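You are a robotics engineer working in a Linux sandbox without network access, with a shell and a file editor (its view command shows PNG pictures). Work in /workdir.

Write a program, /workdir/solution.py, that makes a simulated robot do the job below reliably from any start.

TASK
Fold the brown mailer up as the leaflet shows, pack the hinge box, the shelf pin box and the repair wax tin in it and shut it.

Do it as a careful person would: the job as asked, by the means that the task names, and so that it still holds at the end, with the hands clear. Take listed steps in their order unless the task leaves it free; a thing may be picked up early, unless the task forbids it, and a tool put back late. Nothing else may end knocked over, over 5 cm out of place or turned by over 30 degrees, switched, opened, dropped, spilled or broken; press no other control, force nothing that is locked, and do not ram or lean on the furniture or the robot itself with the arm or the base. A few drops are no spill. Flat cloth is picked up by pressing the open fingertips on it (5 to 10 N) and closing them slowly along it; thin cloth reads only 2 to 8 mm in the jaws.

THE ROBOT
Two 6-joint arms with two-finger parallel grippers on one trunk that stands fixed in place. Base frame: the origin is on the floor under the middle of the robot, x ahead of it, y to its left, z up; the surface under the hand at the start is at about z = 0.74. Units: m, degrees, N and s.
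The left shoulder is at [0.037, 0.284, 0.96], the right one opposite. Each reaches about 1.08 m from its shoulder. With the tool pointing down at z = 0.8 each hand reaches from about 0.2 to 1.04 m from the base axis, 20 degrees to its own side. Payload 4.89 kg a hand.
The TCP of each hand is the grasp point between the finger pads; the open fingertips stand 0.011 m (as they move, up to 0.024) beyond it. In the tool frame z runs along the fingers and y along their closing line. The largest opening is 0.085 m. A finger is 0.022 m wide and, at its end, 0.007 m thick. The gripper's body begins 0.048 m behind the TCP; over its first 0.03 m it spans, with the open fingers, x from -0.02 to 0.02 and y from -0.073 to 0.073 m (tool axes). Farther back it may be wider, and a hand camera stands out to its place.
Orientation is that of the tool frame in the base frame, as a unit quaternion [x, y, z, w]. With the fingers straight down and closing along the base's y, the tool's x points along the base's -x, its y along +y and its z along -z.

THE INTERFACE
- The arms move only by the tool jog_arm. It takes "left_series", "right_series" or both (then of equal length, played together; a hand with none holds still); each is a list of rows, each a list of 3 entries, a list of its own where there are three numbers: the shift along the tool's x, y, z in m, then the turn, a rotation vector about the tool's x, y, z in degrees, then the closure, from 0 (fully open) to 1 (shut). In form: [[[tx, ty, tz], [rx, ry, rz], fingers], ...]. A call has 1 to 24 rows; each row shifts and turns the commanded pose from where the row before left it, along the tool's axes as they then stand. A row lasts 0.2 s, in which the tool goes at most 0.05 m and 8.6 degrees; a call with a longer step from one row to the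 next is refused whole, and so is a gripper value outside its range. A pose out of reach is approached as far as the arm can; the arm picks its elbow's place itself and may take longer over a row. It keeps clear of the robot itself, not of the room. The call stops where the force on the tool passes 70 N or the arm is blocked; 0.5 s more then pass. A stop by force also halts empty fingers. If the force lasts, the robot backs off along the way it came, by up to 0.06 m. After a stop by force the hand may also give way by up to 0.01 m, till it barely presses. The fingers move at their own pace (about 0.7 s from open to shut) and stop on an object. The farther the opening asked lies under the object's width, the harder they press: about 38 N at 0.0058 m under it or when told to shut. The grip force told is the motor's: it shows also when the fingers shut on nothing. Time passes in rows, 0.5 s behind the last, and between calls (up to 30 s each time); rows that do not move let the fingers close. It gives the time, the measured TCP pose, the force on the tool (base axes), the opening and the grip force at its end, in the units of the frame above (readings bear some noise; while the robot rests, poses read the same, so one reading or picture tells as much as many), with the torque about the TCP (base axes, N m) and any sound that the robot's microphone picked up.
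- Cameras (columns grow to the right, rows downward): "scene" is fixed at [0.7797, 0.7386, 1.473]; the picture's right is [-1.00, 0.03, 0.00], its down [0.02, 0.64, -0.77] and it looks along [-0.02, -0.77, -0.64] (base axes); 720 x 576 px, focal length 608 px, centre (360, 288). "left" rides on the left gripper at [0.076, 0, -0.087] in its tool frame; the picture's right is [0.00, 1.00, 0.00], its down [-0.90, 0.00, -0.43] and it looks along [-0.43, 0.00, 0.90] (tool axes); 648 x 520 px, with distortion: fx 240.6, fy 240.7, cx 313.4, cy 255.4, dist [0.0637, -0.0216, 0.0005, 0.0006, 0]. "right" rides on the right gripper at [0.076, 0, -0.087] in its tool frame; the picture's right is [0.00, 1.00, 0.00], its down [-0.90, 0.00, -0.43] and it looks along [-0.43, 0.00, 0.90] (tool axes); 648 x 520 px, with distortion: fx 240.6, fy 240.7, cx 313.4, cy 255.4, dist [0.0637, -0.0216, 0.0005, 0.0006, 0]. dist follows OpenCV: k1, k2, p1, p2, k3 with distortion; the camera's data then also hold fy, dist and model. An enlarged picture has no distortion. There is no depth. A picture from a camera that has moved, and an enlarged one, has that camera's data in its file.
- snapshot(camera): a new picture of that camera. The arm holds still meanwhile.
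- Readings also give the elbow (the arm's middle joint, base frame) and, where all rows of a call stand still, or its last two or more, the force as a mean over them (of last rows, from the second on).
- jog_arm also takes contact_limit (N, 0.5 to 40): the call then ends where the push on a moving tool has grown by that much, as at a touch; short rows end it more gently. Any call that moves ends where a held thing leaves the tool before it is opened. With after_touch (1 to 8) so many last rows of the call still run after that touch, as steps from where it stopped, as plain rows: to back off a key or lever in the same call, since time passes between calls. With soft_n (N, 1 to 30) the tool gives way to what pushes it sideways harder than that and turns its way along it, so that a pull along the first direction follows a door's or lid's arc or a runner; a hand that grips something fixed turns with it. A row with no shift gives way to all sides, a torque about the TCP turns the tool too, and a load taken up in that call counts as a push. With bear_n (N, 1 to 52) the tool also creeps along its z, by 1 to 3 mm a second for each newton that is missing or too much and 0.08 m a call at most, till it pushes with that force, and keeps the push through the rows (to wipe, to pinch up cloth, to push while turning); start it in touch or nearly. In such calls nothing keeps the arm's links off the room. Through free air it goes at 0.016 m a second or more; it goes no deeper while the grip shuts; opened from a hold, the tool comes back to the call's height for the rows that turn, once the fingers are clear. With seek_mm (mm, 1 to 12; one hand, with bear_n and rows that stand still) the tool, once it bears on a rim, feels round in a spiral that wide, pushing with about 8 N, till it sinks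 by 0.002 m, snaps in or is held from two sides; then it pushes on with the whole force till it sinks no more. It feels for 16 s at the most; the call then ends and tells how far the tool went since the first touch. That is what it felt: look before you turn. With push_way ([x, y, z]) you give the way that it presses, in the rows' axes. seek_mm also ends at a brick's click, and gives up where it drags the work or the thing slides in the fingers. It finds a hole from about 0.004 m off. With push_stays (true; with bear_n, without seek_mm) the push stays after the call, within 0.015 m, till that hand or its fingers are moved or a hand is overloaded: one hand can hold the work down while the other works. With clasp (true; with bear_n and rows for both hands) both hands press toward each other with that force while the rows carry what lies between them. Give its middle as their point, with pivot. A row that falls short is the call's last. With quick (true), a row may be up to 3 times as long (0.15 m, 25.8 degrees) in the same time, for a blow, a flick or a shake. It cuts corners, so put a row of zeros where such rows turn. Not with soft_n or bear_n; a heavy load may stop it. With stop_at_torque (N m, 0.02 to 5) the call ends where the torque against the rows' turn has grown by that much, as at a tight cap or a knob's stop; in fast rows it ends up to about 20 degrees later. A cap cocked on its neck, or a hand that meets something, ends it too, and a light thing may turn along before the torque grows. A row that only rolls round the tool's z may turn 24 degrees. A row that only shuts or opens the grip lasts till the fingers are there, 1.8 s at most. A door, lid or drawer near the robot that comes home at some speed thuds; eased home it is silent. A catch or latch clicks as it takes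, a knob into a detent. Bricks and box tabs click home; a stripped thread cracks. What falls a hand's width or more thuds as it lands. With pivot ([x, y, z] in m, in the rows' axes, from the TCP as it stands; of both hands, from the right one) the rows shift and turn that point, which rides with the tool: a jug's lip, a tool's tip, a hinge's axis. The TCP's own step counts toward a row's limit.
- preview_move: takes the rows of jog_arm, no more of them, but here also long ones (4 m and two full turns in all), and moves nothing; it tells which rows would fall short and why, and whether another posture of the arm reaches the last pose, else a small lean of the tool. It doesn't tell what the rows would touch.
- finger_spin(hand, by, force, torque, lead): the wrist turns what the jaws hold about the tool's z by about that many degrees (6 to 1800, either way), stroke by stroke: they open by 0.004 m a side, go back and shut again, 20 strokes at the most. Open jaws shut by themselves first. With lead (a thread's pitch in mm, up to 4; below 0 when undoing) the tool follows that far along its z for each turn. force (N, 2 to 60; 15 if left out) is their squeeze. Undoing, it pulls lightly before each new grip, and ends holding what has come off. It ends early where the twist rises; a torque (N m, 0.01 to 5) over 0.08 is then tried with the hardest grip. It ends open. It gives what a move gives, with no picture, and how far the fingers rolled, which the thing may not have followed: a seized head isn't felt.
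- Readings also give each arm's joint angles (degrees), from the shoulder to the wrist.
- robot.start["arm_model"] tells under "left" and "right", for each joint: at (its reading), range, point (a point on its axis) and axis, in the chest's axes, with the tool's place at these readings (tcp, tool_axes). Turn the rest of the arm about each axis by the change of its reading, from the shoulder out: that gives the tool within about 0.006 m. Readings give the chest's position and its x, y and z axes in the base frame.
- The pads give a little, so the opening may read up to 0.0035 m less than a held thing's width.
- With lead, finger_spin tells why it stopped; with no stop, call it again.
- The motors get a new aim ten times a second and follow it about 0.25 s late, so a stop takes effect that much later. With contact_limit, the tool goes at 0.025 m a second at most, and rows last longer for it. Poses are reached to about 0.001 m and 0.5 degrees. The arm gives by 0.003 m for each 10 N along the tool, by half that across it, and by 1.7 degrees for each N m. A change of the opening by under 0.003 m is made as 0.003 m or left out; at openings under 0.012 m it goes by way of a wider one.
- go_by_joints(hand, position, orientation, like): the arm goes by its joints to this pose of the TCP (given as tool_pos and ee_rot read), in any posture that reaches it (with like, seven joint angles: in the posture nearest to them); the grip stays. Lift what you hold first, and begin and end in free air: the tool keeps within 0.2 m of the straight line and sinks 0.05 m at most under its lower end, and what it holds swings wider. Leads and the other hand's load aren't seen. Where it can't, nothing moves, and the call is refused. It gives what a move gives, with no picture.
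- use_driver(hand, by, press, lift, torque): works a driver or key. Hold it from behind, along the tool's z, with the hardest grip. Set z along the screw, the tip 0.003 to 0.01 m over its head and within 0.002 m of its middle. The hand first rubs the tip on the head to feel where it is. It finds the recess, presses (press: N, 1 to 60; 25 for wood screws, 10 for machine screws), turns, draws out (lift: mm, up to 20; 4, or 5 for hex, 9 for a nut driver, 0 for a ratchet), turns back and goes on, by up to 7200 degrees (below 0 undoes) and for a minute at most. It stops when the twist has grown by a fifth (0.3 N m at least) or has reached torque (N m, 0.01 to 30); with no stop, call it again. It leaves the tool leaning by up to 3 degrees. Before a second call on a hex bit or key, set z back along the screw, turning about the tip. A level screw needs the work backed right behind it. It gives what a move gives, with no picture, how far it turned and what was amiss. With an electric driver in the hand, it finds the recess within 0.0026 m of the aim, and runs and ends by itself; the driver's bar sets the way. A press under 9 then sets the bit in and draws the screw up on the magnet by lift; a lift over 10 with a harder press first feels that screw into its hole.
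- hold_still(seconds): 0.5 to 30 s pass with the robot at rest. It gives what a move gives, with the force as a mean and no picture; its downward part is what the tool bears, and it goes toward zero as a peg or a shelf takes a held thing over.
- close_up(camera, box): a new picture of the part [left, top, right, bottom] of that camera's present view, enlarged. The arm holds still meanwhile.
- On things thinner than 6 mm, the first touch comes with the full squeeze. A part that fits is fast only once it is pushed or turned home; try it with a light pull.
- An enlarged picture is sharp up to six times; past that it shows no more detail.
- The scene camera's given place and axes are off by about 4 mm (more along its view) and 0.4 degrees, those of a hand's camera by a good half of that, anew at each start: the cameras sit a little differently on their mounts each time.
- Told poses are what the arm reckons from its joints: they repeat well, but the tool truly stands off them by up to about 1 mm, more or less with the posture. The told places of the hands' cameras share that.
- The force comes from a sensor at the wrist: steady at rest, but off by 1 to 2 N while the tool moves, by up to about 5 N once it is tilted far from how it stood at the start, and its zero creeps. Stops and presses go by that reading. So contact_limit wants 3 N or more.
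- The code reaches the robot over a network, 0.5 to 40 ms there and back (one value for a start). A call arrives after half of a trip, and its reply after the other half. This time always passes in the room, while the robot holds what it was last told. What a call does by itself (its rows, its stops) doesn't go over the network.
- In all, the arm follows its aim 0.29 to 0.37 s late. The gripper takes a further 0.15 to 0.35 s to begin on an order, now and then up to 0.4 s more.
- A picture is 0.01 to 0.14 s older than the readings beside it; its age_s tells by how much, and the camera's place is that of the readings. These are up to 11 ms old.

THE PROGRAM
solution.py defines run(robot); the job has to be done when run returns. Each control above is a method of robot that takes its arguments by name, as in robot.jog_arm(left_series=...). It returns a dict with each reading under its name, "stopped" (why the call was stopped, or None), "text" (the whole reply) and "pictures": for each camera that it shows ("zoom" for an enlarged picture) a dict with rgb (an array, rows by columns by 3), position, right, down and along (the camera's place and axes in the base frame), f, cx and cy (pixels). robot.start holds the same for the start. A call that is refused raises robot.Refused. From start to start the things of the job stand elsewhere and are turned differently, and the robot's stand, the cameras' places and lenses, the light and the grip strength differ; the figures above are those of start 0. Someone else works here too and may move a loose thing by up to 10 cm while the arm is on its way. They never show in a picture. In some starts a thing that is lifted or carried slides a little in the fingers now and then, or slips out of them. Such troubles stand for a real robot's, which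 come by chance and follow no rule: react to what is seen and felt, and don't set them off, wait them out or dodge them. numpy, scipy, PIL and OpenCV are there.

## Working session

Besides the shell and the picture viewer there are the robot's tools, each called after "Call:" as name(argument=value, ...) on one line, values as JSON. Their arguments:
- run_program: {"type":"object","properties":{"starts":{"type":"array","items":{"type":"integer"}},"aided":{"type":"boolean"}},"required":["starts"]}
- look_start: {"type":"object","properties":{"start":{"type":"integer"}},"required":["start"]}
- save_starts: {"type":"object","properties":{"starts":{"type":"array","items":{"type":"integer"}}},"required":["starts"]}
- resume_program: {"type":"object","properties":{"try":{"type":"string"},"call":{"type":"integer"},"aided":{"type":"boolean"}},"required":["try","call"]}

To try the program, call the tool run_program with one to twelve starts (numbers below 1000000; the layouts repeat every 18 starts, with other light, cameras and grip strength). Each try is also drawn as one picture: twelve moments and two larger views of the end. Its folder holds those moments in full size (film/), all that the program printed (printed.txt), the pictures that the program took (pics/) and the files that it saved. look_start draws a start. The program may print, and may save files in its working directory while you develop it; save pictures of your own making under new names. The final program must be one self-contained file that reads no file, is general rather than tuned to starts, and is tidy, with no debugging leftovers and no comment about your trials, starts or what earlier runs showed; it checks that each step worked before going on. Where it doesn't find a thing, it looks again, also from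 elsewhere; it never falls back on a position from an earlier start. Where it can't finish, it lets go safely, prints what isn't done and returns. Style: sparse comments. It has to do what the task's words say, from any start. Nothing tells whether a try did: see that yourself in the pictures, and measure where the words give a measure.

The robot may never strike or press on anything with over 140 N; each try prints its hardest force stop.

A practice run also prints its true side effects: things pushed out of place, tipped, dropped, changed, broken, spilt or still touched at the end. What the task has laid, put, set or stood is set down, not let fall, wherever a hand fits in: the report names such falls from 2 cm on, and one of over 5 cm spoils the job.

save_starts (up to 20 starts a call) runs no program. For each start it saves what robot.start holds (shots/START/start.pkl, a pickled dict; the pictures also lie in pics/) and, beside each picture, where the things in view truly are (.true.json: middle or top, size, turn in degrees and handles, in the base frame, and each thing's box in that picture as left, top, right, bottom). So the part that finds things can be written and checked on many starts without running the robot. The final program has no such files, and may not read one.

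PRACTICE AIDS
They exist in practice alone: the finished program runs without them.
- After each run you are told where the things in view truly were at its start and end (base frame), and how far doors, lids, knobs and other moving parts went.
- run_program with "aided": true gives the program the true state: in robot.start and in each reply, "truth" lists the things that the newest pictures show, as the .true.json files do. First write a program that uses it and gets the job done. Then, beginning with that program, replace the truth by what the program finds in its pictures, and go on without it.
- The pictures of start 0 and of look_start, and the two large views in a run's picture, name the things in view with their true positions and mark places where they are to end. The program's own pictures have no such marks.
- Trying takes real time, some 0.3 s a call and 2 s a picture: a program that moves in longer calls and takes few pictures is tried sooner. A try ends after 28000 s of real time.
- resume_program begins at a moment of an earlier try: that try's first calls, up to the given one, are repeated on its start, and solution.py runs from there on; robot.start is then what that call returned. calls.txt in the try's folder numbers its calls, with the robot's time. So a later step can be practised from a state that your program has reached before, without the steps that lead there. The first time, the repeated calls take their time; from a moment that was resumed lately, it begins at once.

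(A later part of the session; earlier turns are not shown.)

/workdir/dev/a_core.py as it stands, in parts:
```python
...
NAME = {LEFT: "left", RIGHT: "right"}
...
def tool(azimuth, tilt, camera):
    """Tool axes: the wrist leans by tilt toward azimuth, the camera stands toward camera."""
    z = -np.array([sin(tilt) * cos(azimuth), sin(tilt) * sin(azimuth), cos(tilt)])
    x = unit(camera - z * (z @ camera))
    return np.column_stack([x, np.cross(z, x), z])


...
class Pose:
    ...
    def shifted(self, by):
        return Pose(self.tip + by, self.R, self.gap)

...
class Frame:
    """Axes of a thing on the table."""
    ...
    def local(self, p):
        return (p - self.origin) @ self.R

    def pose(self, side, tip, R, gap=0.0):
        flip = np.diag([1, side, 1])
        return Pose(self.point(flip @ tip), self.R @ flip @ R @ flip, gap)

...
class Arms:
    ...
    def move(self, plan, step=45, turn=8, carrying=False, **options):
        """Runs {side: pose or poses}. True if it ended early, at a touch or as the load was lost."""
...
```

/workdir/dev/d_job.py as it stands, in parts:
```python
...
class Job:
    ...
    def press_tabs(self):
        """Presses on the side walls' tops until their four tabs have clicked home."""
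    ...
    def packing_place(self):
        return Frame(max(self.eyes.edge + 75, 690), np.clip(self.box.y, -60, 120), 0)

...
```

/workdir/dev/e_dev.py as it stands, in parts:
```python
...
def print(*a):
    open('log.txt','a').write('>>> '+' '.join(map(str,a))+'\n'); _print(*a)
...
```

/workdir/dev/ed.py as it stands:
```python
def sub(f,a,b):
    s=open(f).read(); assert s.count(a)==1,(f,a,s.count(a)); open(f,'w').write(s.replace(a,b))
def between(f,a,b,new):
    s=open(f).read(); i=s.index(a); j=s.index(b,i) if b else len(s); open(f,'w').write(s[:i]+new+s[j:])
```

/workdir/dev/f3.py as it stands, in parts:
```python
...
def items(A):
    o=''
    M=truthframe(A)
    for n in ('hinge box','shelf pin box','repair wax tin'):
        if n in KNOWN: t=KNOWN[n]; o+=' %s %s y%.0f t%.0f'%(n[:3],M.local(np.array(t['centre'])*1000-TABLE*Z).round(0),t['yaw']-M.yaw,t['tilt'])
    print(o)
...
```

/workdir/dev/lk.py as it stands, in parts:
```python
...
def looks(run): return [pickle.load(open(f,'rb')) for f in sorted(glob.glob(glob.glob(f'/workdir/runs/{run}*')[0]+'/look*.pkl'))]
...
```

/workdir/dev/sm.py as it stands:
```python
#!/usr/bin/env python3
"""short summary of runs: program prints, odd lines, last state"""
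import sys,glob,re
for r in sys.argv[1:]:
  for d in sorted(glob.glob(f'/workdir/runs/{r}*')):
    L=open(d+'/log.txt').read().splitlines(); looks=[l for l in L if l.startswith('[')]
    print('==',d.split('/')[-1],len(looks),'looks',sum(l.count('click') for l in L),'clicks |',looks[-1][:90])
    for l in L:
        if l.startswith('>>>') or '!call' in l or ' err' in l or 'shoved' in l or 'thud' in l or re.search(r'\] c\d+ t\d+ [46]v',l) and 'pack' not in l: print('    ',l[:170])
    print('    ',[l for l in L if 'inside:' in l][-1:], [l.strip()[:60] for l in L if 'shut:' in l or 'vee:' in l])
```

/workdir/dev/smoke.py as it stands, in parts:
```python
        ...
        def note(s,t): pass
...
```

Call:
run_program(starts=[0,3,5,6,9,16], aided=true)

```text
start 0: the program ran to its end; ended at 551 s after 249 calls; force stops 0; side effects: none; picture: runs/042_start0/film.png
truly, at the start (base frame, m): brown mailer middle [0.694, -0.069, 0.741], turned -90.0 degrees; hinge box middle [0.736, -0.416, 0.749], turned -179.0 degrees; brown mailer inside top [0.698, -0.069, 0.743], turned -90.0 degrees; shelf pin box middle [0.815, -0.347, 0.748], turned -83.0 degrees; repair wax tin middle [0.722, 0.277, 0.748], turned -57.0 degrees; brown mailer left inner wall middle [0.695, 0.131, 0.741], turned to 0.0 degrees (shut 90.0, open 0.0); brown mailer left wall top middle [0.695, 0.095, 0.741], turned to 0.0 degrees (shut 90.0, open 0.0); brown mailer left outer wall middle [0.695, 0.058, 0.741], turned to -0.0 degrees (shut 90.0, open 0.0); brown mailer left front ear middle [0.608, 0.045, 0.741], turned to -0.0 degrees (shut 90.0, open 0.0); brown mailer left back ear middle [0.781, 0.045, 0.741], turned to 0.0 degrees (shut 90.0, open 0.0); brown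 mailer front wall middle [0.607, -0.069, 0.741], turned to -0.0 degrees (shut 90.0, open 0.0); brown mailer right inner wall middle [0.694, -0.269, 0.741], turned to 0.0 degrees (shut 90.0, open 0.0); brown mailer left lid wing middle [0.868, 0.038, 0.741], turned to 0.0 degrees (shut 90.0, open 0.0); brown mailer right wall top middle [0.694, -0.233, 0.741], turned to 0.0 degrees (shut 90.0, open 0.0); brown mailer back wall middle [0.782, -0.069, 0.741], turned to -0.0 degrees (shut 90.0, open 0.0); brown mailer right outer wall middle [0.694, -0.196, 0.741], turned to -0.0 degrees (shut 90.0, open 0.0)
truly, at the end (base frame, m): brown mailer left wall top middle [0.691, 0.059, 0.809], turned to 81.5 degrees (shut 90.0, open 0.0); brown mailer right wall top middle [0.693, -0.121, 0.809], turned to 81.4 degrees (shut 90.0, open 0.0); brown mailer left outer wall middle [0.691, 0.062, 0.775], turned to 89.6 degrees (shut 90.0, open 0.0); brown mailer left lid wing middle [0.693, 0.051, 0.781], turned to 89.2 degrees (shut 90.0, open 0.0); brown mailer right outer wall middle [0.693, -0.125, 0.775], turned to 89.6 degrees (shut 90.0, open 0.0); brown mailer left inner wall middle [0.691, 0.055, 0.777], turned to 97.8 degrees (shut 90.0, open 0.0); brown mailer right lid wing middle [0.694, -0.113, 0.781], turned to 90.2 degrees (shut 90.0, open 0.0); brown mailer right inner wall middle [0.693, -0.118, 0.777], turned to 98.0 degrees (shut 90.0, open 0.0); brown mailer lid middle [0.692, -0.031, 0.806], turned to 91.4 degrees (shut 90.0, open 0.0); brown mailer front wall middle [0.638, -0.032, 0.775], turned to 89.3 degrees (shut 90.0, open 0.0); brown mailer tuck flap middle [0.641, -0.032, 0.774], turned to 88.2 degrees (shut 90.0, open 0.0); brown mailer back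 wall middle [0.745, -0.031, 0.775], turned to 91.1 degrees (shut 90.0, open 0.0)
truly, parts that move: brown mailer left inner wall turns from 90 (shut) to 0 (open) degrees: 0 at the start, 0 to 101.2 on the way, 97.8 at the end; brown mailer left wall top turns from 90 (shut) to 0 (open) degrees: 0 at the start, -0.1 to 99 on the way, 81.5 at the end; brown mailer left outer wall turns from 90 (shut) to 0 (open) degrees: -0 at the start, -0 to 90.4 on the way, 89.6 at the end; brown mailer left front ear turns from 90 (shut) to 0 (open) degrees: -0 at the start, -73.2 to 162.9 on the way, 89.5 at the end; brown mailer left back ear turns from 90 (shut) to 0 (open) degrees: 0 at the start, -72.2 to 148.7 on the way, 89.5 at the end; brown mailer front wall turns from 90 (shut) to 0 (open) degrees: -0 at the start, -1.5 to 159.6 on the way, 89.3 at the end; brown mailer right inner wall turns from 90 (shut) to 0 (open) degrees: 0 at the start, 0 to 101 on the way, 98 at the end; brown mailer left lid wing turns from 90 (shut) to 0 (open) degrees: 0 at the start, -0.1 to 160.4 on the way, 89.2 at the end
Trying to pack the three things: the hinge box slipped out.
The mailer is folded, packed and shut.

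start 3: the program ran to its end; ended at 560 s after 242 calls; force stops 0; side effects: none; picture: runs/042_start3/film.png
truly, at the start (base frame, m): brown mailer middle [0.765, 0.082, 0.741], turned -56.0 degrees; hinge box middle [0.722, -0.293, 0.749], turned 91.0 degrees; brown mailer inside top [0.768, 0.085, 0.743], turned -56.0 degrees; shelf pin box middle [0.833, -0.335, 0.748], turned -65.0 degrees; repair wax tin middle [0.726, 0.361, 0.748], turned -69.0 degrees; brown mailer left inner wall middle [0.653, 0.248, 0.741], turned to 0.0 degrees (shut 90.0, open 0.0); brown mailer left wall top middle [0.673, 0.218, 0.741], turned to 0.0 degrees (shut 90.0, open 0.0); brown mailer left outer wall middle [0.694, 0.188, 0.741], turned to -0.0 degrees (shut 90.0, open 0.0); brown mailer left front ear middle [0.63, 0.129, 0.741], turned to -0.0 degrees (shut 90.0, open 0.0); brown mailer left back ear middle [0.773, 0.225, 0.741], turned to 0.0 degrees (shut 90.0, open 0.0); brown mailer right front ear middle [0.757, -0.06, 0.741], turned to -0.0 degrees (shut 90.0, open 0.0); brown mailer left lid wing middle [0.849, 0.268, 0.741], turned to 0.0 degrees (shut 90.0, open 0.0); brown mailer front wall middle [0.693, 0.034, 0.741], turned to 0.0 degrees (shut 90.0, open 0.0); brown mailer back wall middle [0.838, 0.131, 0.741], turned to -0.0 degrees (shut 90.0, open 0.0); brown mailer right inner wall middle [0.877, -0.083, 0.741], turned to 0.0 degrees (shut 90.0, open 0.0); brown mailer right wall top middle [0.857, -0.053, 0.741], turned to 0.0 degrees (shut 90.0, open 0.0)
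truly, at the end (base frame, m): brown mailer right wall top middle [0.692, -0.034, 0.809], turned to 81.4 degrees (shut 90.0, open 0.0); brown mailer left wall top middle [0.694, 0.146, 0.809], turned to 81.0 degrees (shut 90.0, open 0.0); brown mailer right outer wall middle [0.692, -0.038, 0.775], turned to 89.6 degrees (shut 90.0, open 0.0); brown mailer left outer wall middle [0.694, 0.149, 0.775], turned to 89.7 degrees (shut 90.0, open 0.0); brown mailer left lid wing middle [0.695, 0.138, 0.782], turned to 89.8 degrees (shut 90.0, open 0.0); brown mailer right lid wing middle [0.694, -0.025, 0.782], turned to 92.1 degrees (shut 90.0, open 0.0); brown mailer right inner wall middle [0.692, -0.031, 0.777], turned to 97.9 degrees (shut 90.0, open 0.0); brown mailer left inner wall middle [0.694, 0.142, 0.777], turned to 98.3 degrees (shut 90.0, open 0.0); brown mailer lid middle [0.693, 0.056, 0.807], turned to 90.8 degrees (shut 90.0, open 0.0); brown mailer tuck flap middle [0.642, 0.056, 0.775], turned to 88.8 degrees (shut 90.0, open 0.0); brown mailer front wall middle [0.639, 0.056, 0.775], turned to 89.3 degrees (shut 90.0, open 0.0); brown mailer back wall middle [0.746, 0.055, 0.775], turned to 91.1 degrees (shut 90.0, open 0.0)
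truly, parts that move: brown mailer left inner wall turns from 90 (shut) to 0 (open) degrees: 0 at the start, 0 to 108.4 on the way, 98.3 at the end; brown mailer left wall top turns from 90 (shut) to 0 (open) degrees: 0 at the start, -0.1 to 98.1 on the way, 81 at the end; brown mailer left outer wall turns from 90 (shut) to 0 (open) degrees: -0 at the start, -0 to 90.4 on the way, 89.7 at the end; brown mailer left front ear turns from 90 (shut) to 0 (open) degrees: -0 at the start, -72.6 to 160.7 on the way, 89.5 at the end; brown mailer left back ear turns from 90 (shut) to 0 (open) degrees: 0 at the start, -70 to 150.9 on the way, 89.5 at the end; brown mailer right front ear turns from 90 (shut) to 0 (open) degrees: -0 at the start, -72.6 to 156 on the way, 89.5 at the end; brown mailer left lid wing turns from 90 (shut) to 0 (open) degrees: 0 at the start, -0.4 to 155.9 on the way, 89.8 at the end; brown mailer front wall turns from 90 (shut) to 0 (open) degrees: 0 at the start, -1.5 to 159.4 on the way, 89.3 at the end
The mailer is folded, packed and shut.

start 5: the program ran to its end; ended at 572 s after 242 calls; force stops 0; side effects: none; picture: runs/042_start5/film.png
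truly, at the start (base frame, m): brown mailer middle [0.756, 0.064, 0.741], turned -53.0 degrees; hinge box middle [0.722, -0.223, 0.749], turned -93.0 degrees; brown mailer inside top [0.759, 0.067, 0.743], turned -53.0 degrees; shelf pin box middle [0.81, -0.19, 0.748], turned -71.0 degrees; repair wax tin middle [0.772, 0.451, 0.748], turned -87.0 degrees; brown mailer left inner wall middle [0.635, 0.224, 0.741], turned to 0.0 degrees (shut 90.0, open 0.0); brown mailer left wall top middle [0.657, 0.195, 0.741], turned to 0.0 degrees (shut 90.0, open 0.0); brown mailer left outer wall middle [0.679, 0.165, 0.741], turned to -0.0 degrees (shut 90.0, open 0.0); brown mailer left back ear middle [0.756, 0.207, 0.741], turned to 0.0 degrees (shut 90.0, open 0.0); brown mailer left front ear middle [0.619, 0.103, 0.741], turned to -0.0 degrees (shut 90.0, open 0.0); brown mailer left lid wing middle [0.829, 0.254, 0.741], turned to 0.0 degrees (shut 90.0, open 0.0); brown mailer right front ear middle [0.756, -0.078, 0.741], turned to -0.0 degrees (shut 90.0, open 0.0); brown mailer front wall middle [0.687, 0.012, 0.741], turned to 0.0 degrees (shut 90.0, open 0.0); brown mailer back wall middle [0.826, 0.118, 0.741], turned to -0.0 degrees (shut 90.0, open 0.0); brown mailer lid middle [0.894, 0.169, 0.741], turned to -0.0 degrees (shut 90.0, open 0.0); brown mailer right outer wall middle [0.833, -0.037, 0.741], turned to -0.0 degrees (shut 90.0, open 0.0)
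truly, at the end (base frame, m): brown mailer right wall top middle [0.698, -0.02, 0.809], turned to 81.6 degrees (shut 90.0, open 0.0); brown mailer left wall top middle [0.694, 0.16, 0.809], turned to 81.2 degrees (shut 90.0, open 0.0); brown mailer left outer wall middle [0.694, 0.164, 0.775], turned to 89.7 degrees (shut 90.0, open 0.0); brown mailer right outer wall middle [0.698, -0.023, 0.775], turned to 89.6 degrees (shut 90.0, open 0.0); brown mailer left lid wing middle [0.695, 0.151, 0.782], turned to 91.5 degrees (shut 90.0, open 0.0); brown mailer right lid wing middle [0.699, -0.011, 0.782], turned to 91.4 degrees (shut 90.0, open 0.0); brown mailer left inner wall middle [0.694, 0.156, 0.777], turned to 98.1 degrees (shut 90.0, open 0.0); brown mailer right inner wall middle [0.698, -0.016, 0.777], turned to 97.7 degrees (shut 90.0, open 0.0); brown mailer lid middle [0.696, 0.07, 0.807], turned to 90.7 degrees (shut 90.0, open 0.0); brown mailer tuck flap middle [0.645, 0.069, 0.775], turned to 88.9 degrees (shut 90.0, open 0.0); brown mailer front wall middle [0.642, 0.069, 0.775], turned to 89.3 degrees (shut 90.0, open 0.0); brown mailer back wall middle [0.749, 0.071, 0.775], turned to 91.0 degrees (shut 90.0, open 0.0)
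truly, parts that move: brown mailer left inner wall turns from 90 (shut) to 0 (open) degrees: 0 at the start, 0 to 100.5 on the way, 98.1 at the end; brown mailer left wall top turns from 90 (shut) to 0 (open) degrees: 0 at the start, -0.1 to 99 on the way, 81.2 at the end; brown mailer left outer wall turns from 90 (shut) to 0 (open) degrees: -0 at the start, -0 to 90.4 on the way, 89.7 at the end; brown mailer left back ear turns from 90 (shut) to 0 (open) degrees: 0 at the start, -69.1 to 149.8 on the way, 89.5 at the end; brown mailer left front ear turns from 90 (shut) to 0 (open) degrees: -0 at the start, -72.2 to 158.6 on the way, 89.5 at the end; brown mailer left lid wing turns from 90 (shut) to 0 (open) degrees: 0 at the start, 0 to 158.3 on the way, 91.5 at the end; brown mailer right front ear turns from 90 (shut) to 0 (open) degrees: -0 at the start, -72.2 to 157 on the way, 89.5 at the end; brown mailer front wall turns from 90 (shut) to 0 (open) degrees: 0 at the start, -1.5 to 159.3 on the way, 89.3 at the end
The mailer is folded, packed and shut.

start 6: the program ran to its end; ended at 546 s after 237 calls; force stops 0; side effects: none; picture: runs/042_start6/film.png
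truly, at the start (base frame, m): brown mailer middle [0.752, 0.025, 0.741], turned -103.0 degrees; hinge box middle [0.727, -0.299, 0.749], turned -26.0 degrees; brown mailer inside top [0.756, 0.024, 0.743], turned -103.0 degrees; shelf pin box middle [0.854, -0.289, 0.748], turned -93.0 degrees; repair wax tin middle [0.772, 0.395, 0.748], turned -70.0 degrees; brown mailer left front ear middle [0.695, 0.156, 0.741], turned to -0.0 degrees (shut 90.0, open 0.0); brown mailer left inner wall middle [0.799, 0.22, 0.741], turned to 0.0 degrees (shut 90.0, open 0.0); brown mailer left wall top middle [0.79, 0.185, 0.741], turned to 0.0 degrees (shut 90.0, open 0.0); brown mailer left outer wall middle [0.782, 0.149, 0.741], turned to -0.0 degrees (shut 90.0, open 0.0); brown mailer right inner wall middle [0.706, -0.17, 0.741], turned to 0.0 degrees (shut 90.0, open 0.0); brown mailer right wall top middle [0.714, -0.134, 0.741], turned to 0.0 degrees (shut 90.0, open 0.0); brown mailer front wall middle [0.667, 0.045, 0.741], turned to 0.0 degrees (shut 90.0, open 0.0); brown mailer left back ear middle [0.862, 0.116, 0.741], turned to 0.0 degrees (shut 90.0, open 0.0); brown mailer right outer wall middle [0.723, -0.098, 0.741], turned to -0.0 degrees (shut 90.0, open 0.0); brown mailer right back ear middle [0.81, -0.106, 0.741], turned to 0.0 degrees (shut 90.0, open 0.0); brown mailer right front ear middle [0.642, -0.066, 0.741], turned to -0.0 degrees (shut 90.0, open 0.0)
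truly, at the end (base frame, m): brown mailer right wall top middle [0.693, -0.063, 0.809], turned to 87.7 degrees (shut 90.0, open 0.0); brown mailer left wall top middle [0.695, 0.118, 0.809], turned to 84.8 degrees (shut 90.0, open 0.0); brown mailer right outer wall middle [0.693, -0.066, 0.775], turned to 89.6 degrees (shut 90.0, open 0.0); brown mailer left outer wall middle [0.695, 0.121, 0.775], turned to 89.6 degrees (shut 90.0, open 0.0); brown mailer right lid wing middle [0.694, -0.054, 0.783], turned to 91.6 degrees (shut 90.0, open 0.0); brown mailer left lid wing middle [0.696, 0.109, 0.783], turned to 91.3 degrees (shut 90.0, open 0.0); brown mailer right inner wall middle [0.693, -0.059, 0.776], turned to 91.7 degrees (shut 90.0, open 0.0); brown mailer left inner wall middle [0.695, 0.114, 0.776], turned to 94.6 degrees (shut 90.0, open 0.0); brown mailer lid middle [0.694, 0.028, 0.807], turned to 90.1 degrees (shut 90.0, open 0.0); brown mailer tuck flap middle [0.643, 0.028, 0.776], turned to 89.5 degrees (shut 90.0, open 0.0); brown mailer front wall middle [0.64, 0.028, 0.775], turned to 89.3 degrees (shut 90.0, open 0.0); brown mailer back wall middle [0.748, 0.027, 0.775], turned to 91.0 degrees (shut 90.0, open 0.0)
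truly, parts that move: brown mailer left front ear turns from 90 (shut) to 0 (open) degrees: -0 at the start, -73.6 to 162.1 on the way, 89.5 at the end; brown mailer left inner wall turns from 90 (shut) to 0 (open) degrees: 0 at the start, 0 to 108.7 on the way, 94.6 at the end; brown mailer left wall top turns from 90 (shut) to 0 (open) degrees: 0 at the start, -0.1 to 98.8 on the way, 84.8 at the end; brown mailer left outer wall turns from 90 (shut) to 0 (open) degrees: -0 at the start, -0 to 90.4 on the way, 89.6 at the end; brown mailer right inner wall turns from 90 (shut) to 0 (open) degrees: 0 at the start, 0 to 109.7 on the way, 91.7 at the end; brown mailer right wall top turns from 90 (shut) to 0 (open) degrees: 0 at the start, -0.1 to 98.6 on the way, 87.7 at the end; brown mailer front wall turns from 90 (shut) to 0 (open) degrees: 0 at the start, -1.6 to 159.7 on the way, 89.3 at the end; brown mailer left back ear turns from 90 (shut) to 0 (open) degrees: 0 at the start, -68.8 to 149 on the way, 89.5 at the end
The mailer is folded, packed and shut.

start 9: the program ran to its end; ended at 549 s after 236 calls; force stops 0; side effects: none; picture: runs/042_start9/film.png
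truly, at the start (base frame, m): brown mailer middle [0.73, 0.034, 0.741], turned -68.0 degrees; hinge box middle [0.7, -0.248, 0.749], turned 155.0 degrees; brown mailer inside top [0.734, 0.036, 0.743], turned -68.0 degrees; shelf pin box middle [0.836, -0.264, 0.748], turned -98.0 degrees; repair wax tin middle [0.723, 0.375, 0.748], turned -58.0 degrees; brown mailer left inner wall middle [0.656, 0.22, 0.741], turned to 0.0 degrees (shut 90.0, open 0.0); brown mailer left wall top middle [0.67, 0.187, 0.741], turned to 0.0 degrees (shut 90.0, open 0.0); brown mailer right front ear middle [0.692, -0.103, 0.741], turned to -0.0 degrees (shut 90.0, open 0.0); brown mailer left outer wall middle [0.683, 0.152, 0.741], turned to -0.0 degrees (shut 90.0, open 0.0); brown mailer left back ear middle [0.768, 0.172, 0.741], turned to 0.0 degrees (shut 90.0, open 0.0); brown mailer left front ear middle [0.608, 0.108, 0.741], turned to -0.0 degrees (shut 90.0, open 0.0); brown mailer front wall middle [0.649, 0.002, 0.741], turned to 0.0 degrees (shut 90.0, open 0.0); brown mailer right wall top middle [0.791, -0.118, 0.741], turned to 0.0 degrees (shut 90.0, open 0.0); brown mailer right inner wall middle [0.804, -0.152, 0.741], turned to 0.0 degrees (shut 90.0, open 0.0); brown mailer right outer wall middle [0.777, -0.084, 0.741], turned to -0.0 degrees (shut 90.0, open 0.0); brown mailer left lid wing middle [0.852, 0.198, 0.741], turned to 0.0 degrees (shut 90.0, open 0.0)
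truly, at the end (base frame, m): brown mailer right wall top middle [0.692, -0.041, 0.809], turned to 87.7 degrees (shut 90.0, open 0.0); brown mailer left wall top middle [0.693, 0.139, 0.809], turned to 86.3 degrees (shut 90.0, open 0.0); brown mailer right outer wall middle [0.692, -0.044, 0.775], turned to 89.6 degrees (shut 90.0, open 0.0); brown mailer left outer wall middle [0.693, 0.143, 0.775], turned to 89.6 degrees (shut 90.0, open 0.0); brown mailer right lid wing middle [0.693, -0.033, 0.784], turned to 90.1 degrees (shut 90.0, open 0.0); brown mailer left lid wing middle [0.693, 0.13, 0.784], turned to 91.9 degrees (shut 90.0, open 0.0); brown mailer right inner wall middle [0.692, -0.037, 0.776], turned to 91.7 degrees (shut 90.0, open 0.0); brown mailer left inner wall middle [0.693, 0.135, 0.776], turned to 93.1 degrees (shut 90.0, open 0.0); brown mailer lid middle [0.693, 0.049, 0.808], turned to 89.1 degrees (shut 90.0, open 0.0); brown mailer tuck flap middle [0.641, 0.049, 0.778], turned to 90.6 degrees (shut 90.0, open 0.0); brown mailer front wall middle [0.638, 0.049, 0.775], turned to 89.3 degrees (shut 90.0, open 0.0); brown mailer back wall middle [0.746, 0.049, 0.775], turned to 91.0 degrees (shut 90.0, open 0.0)
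truly, parts that move: brown mailer left inner wall turns from 90 (shut) to 0 (open) degrees: 0 at the start, 0 to 109.8 on the way, 93.1 at the end; brown mailer left wall top turns from 90 (shut) to 0 (open) degrees: 0 at the start, 0 to 99 on the way, 86.3 at the end; brown mailer right front ear turns from 90 (shut) to 0 (open) degrees: -0 at the start, -74.4 to 156.2 on the way, 89.5 at the end; brown mailer left outer wall turns from 90 (shut) to 0 (open) degrees: -0 at the start, -0 to 90.4 on the way, 89.6 at the end; brown mailer left back ear turns from 90 (shut) to 0 (open) degrees: 0 at the start, -67.9 to 147.6 on the way, 89.5 at the end; brown mailer left front ear turns from 90 (shut) to 0 (open) degrees: -0 at the start, -74.4 to 161.5 on the way, 89.5 at the end; brown mailer front wall turns from 90 (shut) to 0 (open) degrees: 0 at the start, -2 to 160 on the way, 89.3 at the end; brown mailer right wall top turns from 90 (shut) to 0 (open) degrees: 0 at the start, -0.1 to 98.9 on the way, 87.7 at the end
The mailer is folded, packed and shut.

start 16: the program ran to its end; ended at 581 s after 249 calls; force stops 0; side effects: none; picture: runs/042_start16/film.png
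truly, at the start (base frame, m): brown mailer middle [0.804, 0.219, 0.741], turned -37.0 degrees; hinge box middle [0.721, -0.233, 0.749], turned -145.0 degrees; brown mailer inside top [0.806, 0.223, 0.743], turned -37.0 degrees; shelf pin box middle [0.876, -0.173, 0.748], turned -84.0 degrees; repair wax tin middle [0.789, 0.508, 0.748], turned -94.0 degrees; brown mailer left inner wall middle [0.643, 0.339, 0.741], turned to 0.0 degrees (shut 90.0, open 0.0); brown mailer left wall top middle [0.672, 0.317, 0.741], turned to 0.0 degrees (shut 90.0, open 0.0); brown mailer left outer wall middle [0.702, 0.295, 0.741], turned to -0.0 degrees (shut 90.0, open 0.0); brown mailer left front ear middle [0.661, 0.218, 0.741], turned to -0.0 degrees (shut 90.0, open 0.0); brown mailer left back ear middle [0.764, 0.356, 0.741], turned to 0.0 degrees (shut 90.0, open 0.0); brown mailer front wall middle [0.752, 0.149, 0.741], turned to 0.0 degrees (shut 90.0, open 0.0); brown mailer left lid wing middle [0.822, 0.422, 0.741], turned to 0.0 degrees (shut 90.0, open 0.0)
truly, at the end (base frame, m): brown mailer left wall top middle [0.717, 0.149, 0.809], turned to 86.6 degrees (shut 90.0, open 0.0); brown mailer right wall top middle [0.72, -0.031, 0.809], turned to 88.6 degrees (shut 90.0, open 0.0); brown mailer left outer wall middle [0.717, 0.152, 0.775], turned to 89.6 degrees (shut 90.0, open 0.0); brown mailer right outer wall middle [0.72, -0.035, 0.775], turned to 89.6 degrees (shut 90.0, open 0.0); brown mailer left lid wing middle [0.718, 0.14, 0.783], turned to 90.5 degrees (shut 90.0, open 0.0); brown mailer right lid wing middle [0.72, -0.023, 0.783], turned to 91.6 degrees (shut 90.0, open 0.0); brown mailer left inner wall middle [0.717, 0.145, 0.776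], turned to 92.8 degrees (shut 90.0, open 0.0); brown mailer right inner wall middle [0.719, -0.028, 0.776], turned to 90.8 degrees (shut 90.0, open 0.0); brown mailer lid middle [0.719, 0.059, 0.807], turned to 90.1 degrees (shut 90.0, open 0.0); brown mailer tuck flap middle [0.667, 0.058, 0.776], turned to 89.5 degrees (shut 90.0, open 0.0); brown mailer front wall middle [0.664, 0.058, 0.775], turned to 89.3 degrees (shut 90.0, open 0.0); brown mailer back wall middle [0.772, 0.059, 0.775], turned to 91.0 degrees (shut 90.0, open 0.0)
truly, parts that move: brown mailer left inner wall turns from 90 (shut) to 0 (open) degrees: 0 at the start, 0 to 108.7 on the way, 92.8 at the end; brown mailer left wall top turns from 90 (shut) to 0 (open) degrees: 0 at the start, -0.1 to 98.9 on the way, 86.6 at the end; brown mailer left outer wall turns from 90 (shut) to 0 (open) degrees: -0 at the start, -0 to 90.4 on the way, 89.6 at the end; brown mailer left front ear turns from 90 (shut) to 0 (open) degrees: -0 at the start, -74.2 to 161.6 on the way, 89.5 at the end; brown mailer left back ear turns from 90 (shut) to 0 (open) degrees: 0 at the start, -69.8 to 148.8 on the way, 89.5 at the end; brown mailer front wall turns from 90 (shut) to 0 (open) degrees: 0 at the start, -1.7 to 159.9 on the way, 89.3 at the end; brown mailer left lid wing turns from 90 (shut) to 0 (open) degrees: 0 at the start, 0 to 156.5 on the way, 90.5 at the end; brown mailer back wall turns from 90 (shut) to 0 (open) degrees: -0 at the start, -0.8 to 158.5 on the way, 91 at the end
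The mailer is folded, packed and shut.
```

```bash
cd /workdir/dev; ./sm.py 042
```

```text
== 042_start0 19 looks 4 clicks | [18] c249 t550 M(690,-32,0.7) lid=102 T=75 shut the lid
     >>> Trying to pack the three things: the hinge box slipped out.
     >>> The mailer is folded, packed and shut.
     ['   inside: hin(3,54,-0|2) rep(21,-51,-43|2) she(-13,-6,0|7)'] ['vee: Lw=89 lid=44 Rw=90 T=124 lF[-3  2  5] lw27.3/3N rF[-4  ', 'shut: lid=92 T=88 rF[-3 -1 19]']
== 042_start16 20 looks 4 clicks | [19] c249 t581 M(718,58,0.6) lid=95 T=75 shut the lid
     >>> The mailer is folded, packed and shut.
     ['   inside: hin(6,50,0|1) rep(24,-50,0|3) she(-11,-6,-0|4)'] ['vee: Lw=90 lid=44 Rw=92 T=121 lF[-4  0  4] lw27.2/2N rF[-2 -', 'shut: lid=90 T=90 lF[-2  1  4] rF[-2 -2 20]']
== 042_start3 19 looks 4 clicks | [18] c242 t560 M(693,55,-0.6) lid=94 T=75 shut the lid
     >>> The mailer is folded, packed and shut.
     ['   inside: hin(4,53,1|2) rep(22,-50,17|5) she(-13,-4,-0|6)'] ['vee: Lw=90 lid=44 Rw=92 T=124 lw27.3/2N rF[-5 -1 20]', 'shut: lid=91 T=89 rF[-4  0 20]']
== 042_start5 19 looks 4 clicks | [18] c242 t572 M(696,70,1.3) lid=95 T=75 shut the lid
     >>> The mailer is folded, packed and shut.
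     ['   inside: hin(3,53,-0|3) rep(23,-46,56|2) she(-12,-3,-0|5)'] ['vee: Lw=92 lid=42 Rw=91 T=126 lF[-2  1  3] lw27.6/4N rF[-4 -', 'shut: lid=91 T=89 rF[-3 -1 19]']
== 042_start6 18 looks 4 clicks | [17] c237 t546 M(694,27,-1.0) lid=91 T=75 shut the lid
     >>> The mailer is folded, packed and shut.
     ['   inside: hin(8,52,-0|3) rep(19,-48,47|5) she(-11,-3,-0|5)'] ['vee: Lw=91 lid=44 Rw=92 T=125 lF[-3 -1  3] lw25.5/2N rF[-4 -', 'shut: lid=90 T=90 lw64.1/1N rF[-2 -1 19]']
== 042_start9 18 looks 4 clicks | [17] c236 t549 M(692,48,-0.3) lid=96 T=75 shut the lid
     >>> The mailer is folded, packed and shut.
     ['   inside: hin(2,54,-0|3) rep(20,-47,-25|1) she(-13,-3,-0|4)'] ['vee: Lw=92 lid=43 Rw=90 T=121 lF[-5  1  3] lw26.9/2N rF[-4  ', 'shut: lid=89 T=91 lF[-4  1  1] rF[-4  1 19]']
```

```bash
cd /workdir/dev; grep -n -B4 -A8 "slipped" ../runs/042_start0/log.txt | cut -c1-150; cat > q.py <<'E'
from vt import *
for run,i in (('042_start0',None),('039',4+1),('038',7)):
    for k,l in enumerate(looks(run)):
        if i in (None,k) and k>=(12 if i is None else 0) and k<14:
            B=Frame(*l['state']['box']); print(run,k,{n[:3]:(B.local(np.array(t[:3])).round(),t[3],t[4]) for n,t in l['items'].items()})
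E
python3 q.py; python3 - <<'E'
from ed import *
between('d_job.py','    def press_tabs(self):','    def packing_place(','''    def press_tabs(self):
        """Presses the side walls' tops level, and again until their four tabs have clicked home."""
        arms, box = self.arms, self.box
        for u, w in ((0, 62), (22, 59), (-12, 57)):
            above = {s: box.pose(s, (u, 87, 84), tool(90, 4, -X)) for s in NAME}
            arms.move({s: [above[s].shifted(25 * Z)] + [above[s]] * 2 for s in NAME})
            arms.move({s: [above[s].shifted((w - 84) * Z)] * 3 for s in NAME}, step=3)
            self.eyes.note("tabs")
            arms.move({s: above[s].shifted(25 * Z) for s in NAME})
            if arms.clicks >= 4:
                return
        print("Not all four tabs were heard to click.")

''')
E
grep -h "tabs\|click" ../runs/042*/log.txt | cut -c1-120
```

```text
17-[10] c131 t322 M(606,-30,-0.7) Lo=90 Lt=84/81 Li=89/98 Ro=90 Rt=83 Ri=89/98 lock the side walls
18-[11] c137 t336 M(691,-31,0.1) set the box in from th
19-   gripped: rw41.5/13N
20-   in hand 1 hin: 0.0 true -0.8 dz4.2 t0
21:>>> Trying to pack the three things: the hinge box slipped out.
22-   inside: 
23-[12] c153 t359 5v M(691,-32,0.1) pack the three things
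24-   gripped: hin[  30 -348   11] y-180 t0 rw41.2/13N
25-   in hand 2 hin: -0.6 true 0.9 dz4.5 t0
26-   in hand 3 hin: 0.4 true 0.8 dz5.5 t0
27-   carried: hin[-19  23 116] y-180 t0 rw41.5/13N
28-   lowered: hin[ 4 46 21] y-180 t24 rw41.2/13N
29-   inside: hin(4,52,-0|2)
042_start0 12 {'hin': (array([  30., -345.,    9.]), -180.0, 0), 'she': (array([ 124., -316.,    8.]), -83.0, 0), 'rep': (array([ 32., 309.,   8.]), -57.0, 0)}
042_start0 13 {'hin': (array([ 4., 52., 12.]), 180.0, 0), 'she': (array([ 124., -316.,    8.]), -83.0, 0), 'rep': (array([ 32., 309.,   8.]), -57.0, 0)}
039 5 {'hin': (array([ 2., 51., 12.]), 180.0, 0), 'she': (array([  37., -252.,    8.]), -152.0, 0), 'rep': (array([ 20., -48.,  11.]), -90.0, 0)}
038 7 {'hin': (array([ -20., -192.,    9.]), -177.0, 0), 'she': (array([ 179., -310.,    8.]), -83.0, 0), 'rep': (array([ 98., 348.,   8.]), -93.0, 0)}
   call 126 heard: click, click
   call 127 heard: click, click
   call 147 heard: click, click, click, click
   tabs: Li=94 Lt=87 Ri=91 Rt=89 lF[-2 -1 17] rF[-1  2 16]
   call 133 heard: click, click
   call 136 heard: click, click
   call 135 heard: click, click
   call 136 heard: click, click
   call 129 heard: click, click
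   call 135 heard: click, click
   tabs: Li=96 Lt=85 Ri=93 Rt=88 lF[-1  0 13] rF[-5  0 17]
   call 134 heard: click, click, click, click
   tabs: Li=94 Lt=86 Ri=91 Rt=89 lF[-3 -1 15] rF[-2  1 16]
```

```bash
cd /workdir/dev; ls -la; wc -l a_core.py b_model.py c_view.py d_job.py e_dev.py; cat b.sh mk.py
```

```text
total 256
drwxr-xr-x 5 agent agent  4096 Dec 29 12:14 .
drwxr-xr-x 8 agent agent  4096 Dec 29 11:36 ..
-rw-r--r-- 1 agent agent  7569 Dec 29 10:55 a_core.py
-rwxr-xr-x 1 agent agent    93 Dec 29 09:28 b.sh
-rw-r--r-- 1 agent agent  5305 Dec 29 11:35 b_model.py
-rw-r--r-- 1 agent agent  3769 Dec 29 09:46 c_truth.py
-rw-r--r-- 1 agent agent 16046 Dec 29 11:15 c_view.py
-rwxr-xr-x 1 agent agent   136 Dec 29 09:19 calls.sh
-rw-r--r-- 1 agent agent  6278 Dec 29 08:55 core.py
-rw-r--r-- 1 agent agent 31196 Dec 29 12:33 d_job.py
-rw-r--r-- 1 agent agent  2653 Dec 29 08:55 dbg.py
-rw-r--r-- 1 agent agent  6124 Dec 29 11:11 e_dev.py
-rw-r--r-- 1 agent agent   239 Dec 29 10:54 ed.py
-rw-r--r-- 1 agent agent  6983 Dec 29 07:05 f1.py
-rw-r--r-- 1 agent agent  7940 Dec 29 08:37 f2.py
-rw-r--r-- 1 agent agent  6982 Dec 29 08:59 f3.py
-rw-r--r-- 1 agent agent   446 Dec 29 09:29 g1.py
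-rw-r--r-- 1 agent agent  1800 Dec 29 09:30 g2.py
-rw-r--r-- 1 agent agent   812 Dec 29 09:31 grid.py
-rw-r--r-- 1 agent agent   715 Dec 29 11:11 h1.py
-rw-r--r-- 1 agent agent   524 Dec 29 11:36 h2.py
-rw-r--r-- 1 agent agent   744 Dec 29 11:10 hv.py
-rw-r--r-- 1 agent agent  8274 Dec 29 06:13 kin.py
-rw-r--r-- 1 agent agent   732 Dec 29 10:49 lay.py
-rwxr-xr-x 1 agent agent   122 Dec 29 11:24 lg.sh
-rw-r--r-- 1 agent agent  6458 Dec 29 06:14 lib.py
-rw-r--r-- 1 agent agent   734 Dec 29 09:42 lk.py
-rwxr-xr-x 1 agent agent   773 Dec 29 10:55 mk.py
-rw-r--r-- 1 agent agent  5185 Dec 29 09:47 mock.py
-rw-r--r-- 1 agent agent   745 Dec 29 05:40 mont.py
drwxr-xr-x 2 agent agent  4096 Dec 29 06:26 old
drwxr-xr-x 2 agent agent  4096 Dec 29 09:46 old2
drwxr-xr-x 2 agent agent  4096 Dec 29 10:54 old3
-rwxr-xr-x 1 agent agent    85 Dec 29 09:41 pr.sh
-rw-r--r-- 1 agent agent   317 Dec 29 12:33 q.py
-rw-r--r-- 1 agent agent  1400 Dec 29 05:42 rect.py
-rwxr-xr-x 1 agent agent   691 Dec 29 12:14 sm.py
-rw-r--r-- 1 agent agent  2870 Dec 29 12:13 smoke.py
-rw-r--r-- 1 agent agent  1456 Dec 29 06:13 t1.py
-rw-r--r-- 1 agent agent   679 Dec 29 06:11 top.py
-rw-r--r-- 1 agent agent  1768 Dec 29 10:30 vt.py
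-rw-r--r-- 1 agent agent  1198 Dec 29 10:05 x1.py
-rw-r--r-- 1 agent agent  1412 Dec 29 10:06 x2.py
  201 a_core.py
  101 b_model.py
  301 c_view.py
  552 d_job.py
   99 e_dev.py
 1254 total
#!/bin/bash
cd /workdir/dev; cat "$@" > ../solution.py; python3 -m py_compile ../solution.py
#!/usr/bin/env python3
"""mk.py [RUN LOOK FROM] [stop=WHAT] : dev build, optionally resuming"""
import sys,glob,pickle
s=''.join(open('/workdir/dev/'+f).read() for f in ('a_core.py','b_model.py','c_view.py','d_job.py','e_dev.py'))
a=[x for x in sys.argv[1:] if '=' not in x]
if a:
    d=pickle.load(open(glob.glob(f'/workdir/runs/{a[0]}*')[0]+'/look%02d.pkl'%int(a[1]),'rb'))['state']; d['from']=a[2]
    s+='RESUME=%r\n'%d; print('resume at call',d['call'])
for x in sys.argv[1:]:
    if x.startswith('stop='): s+='STOP=%r\n'%x[5:]
    if x.startswith('quiet='): s+='QUIET=%r\n'%(x[6:].split(','),)
    if x.startswith('loud='): s+='LOUD=True\n'
    if x.startswith('add='): s+=open(x[4:]).read()
open('/workdir/solution.py','w').write(s); compile(s,'solution.py','exec')
```

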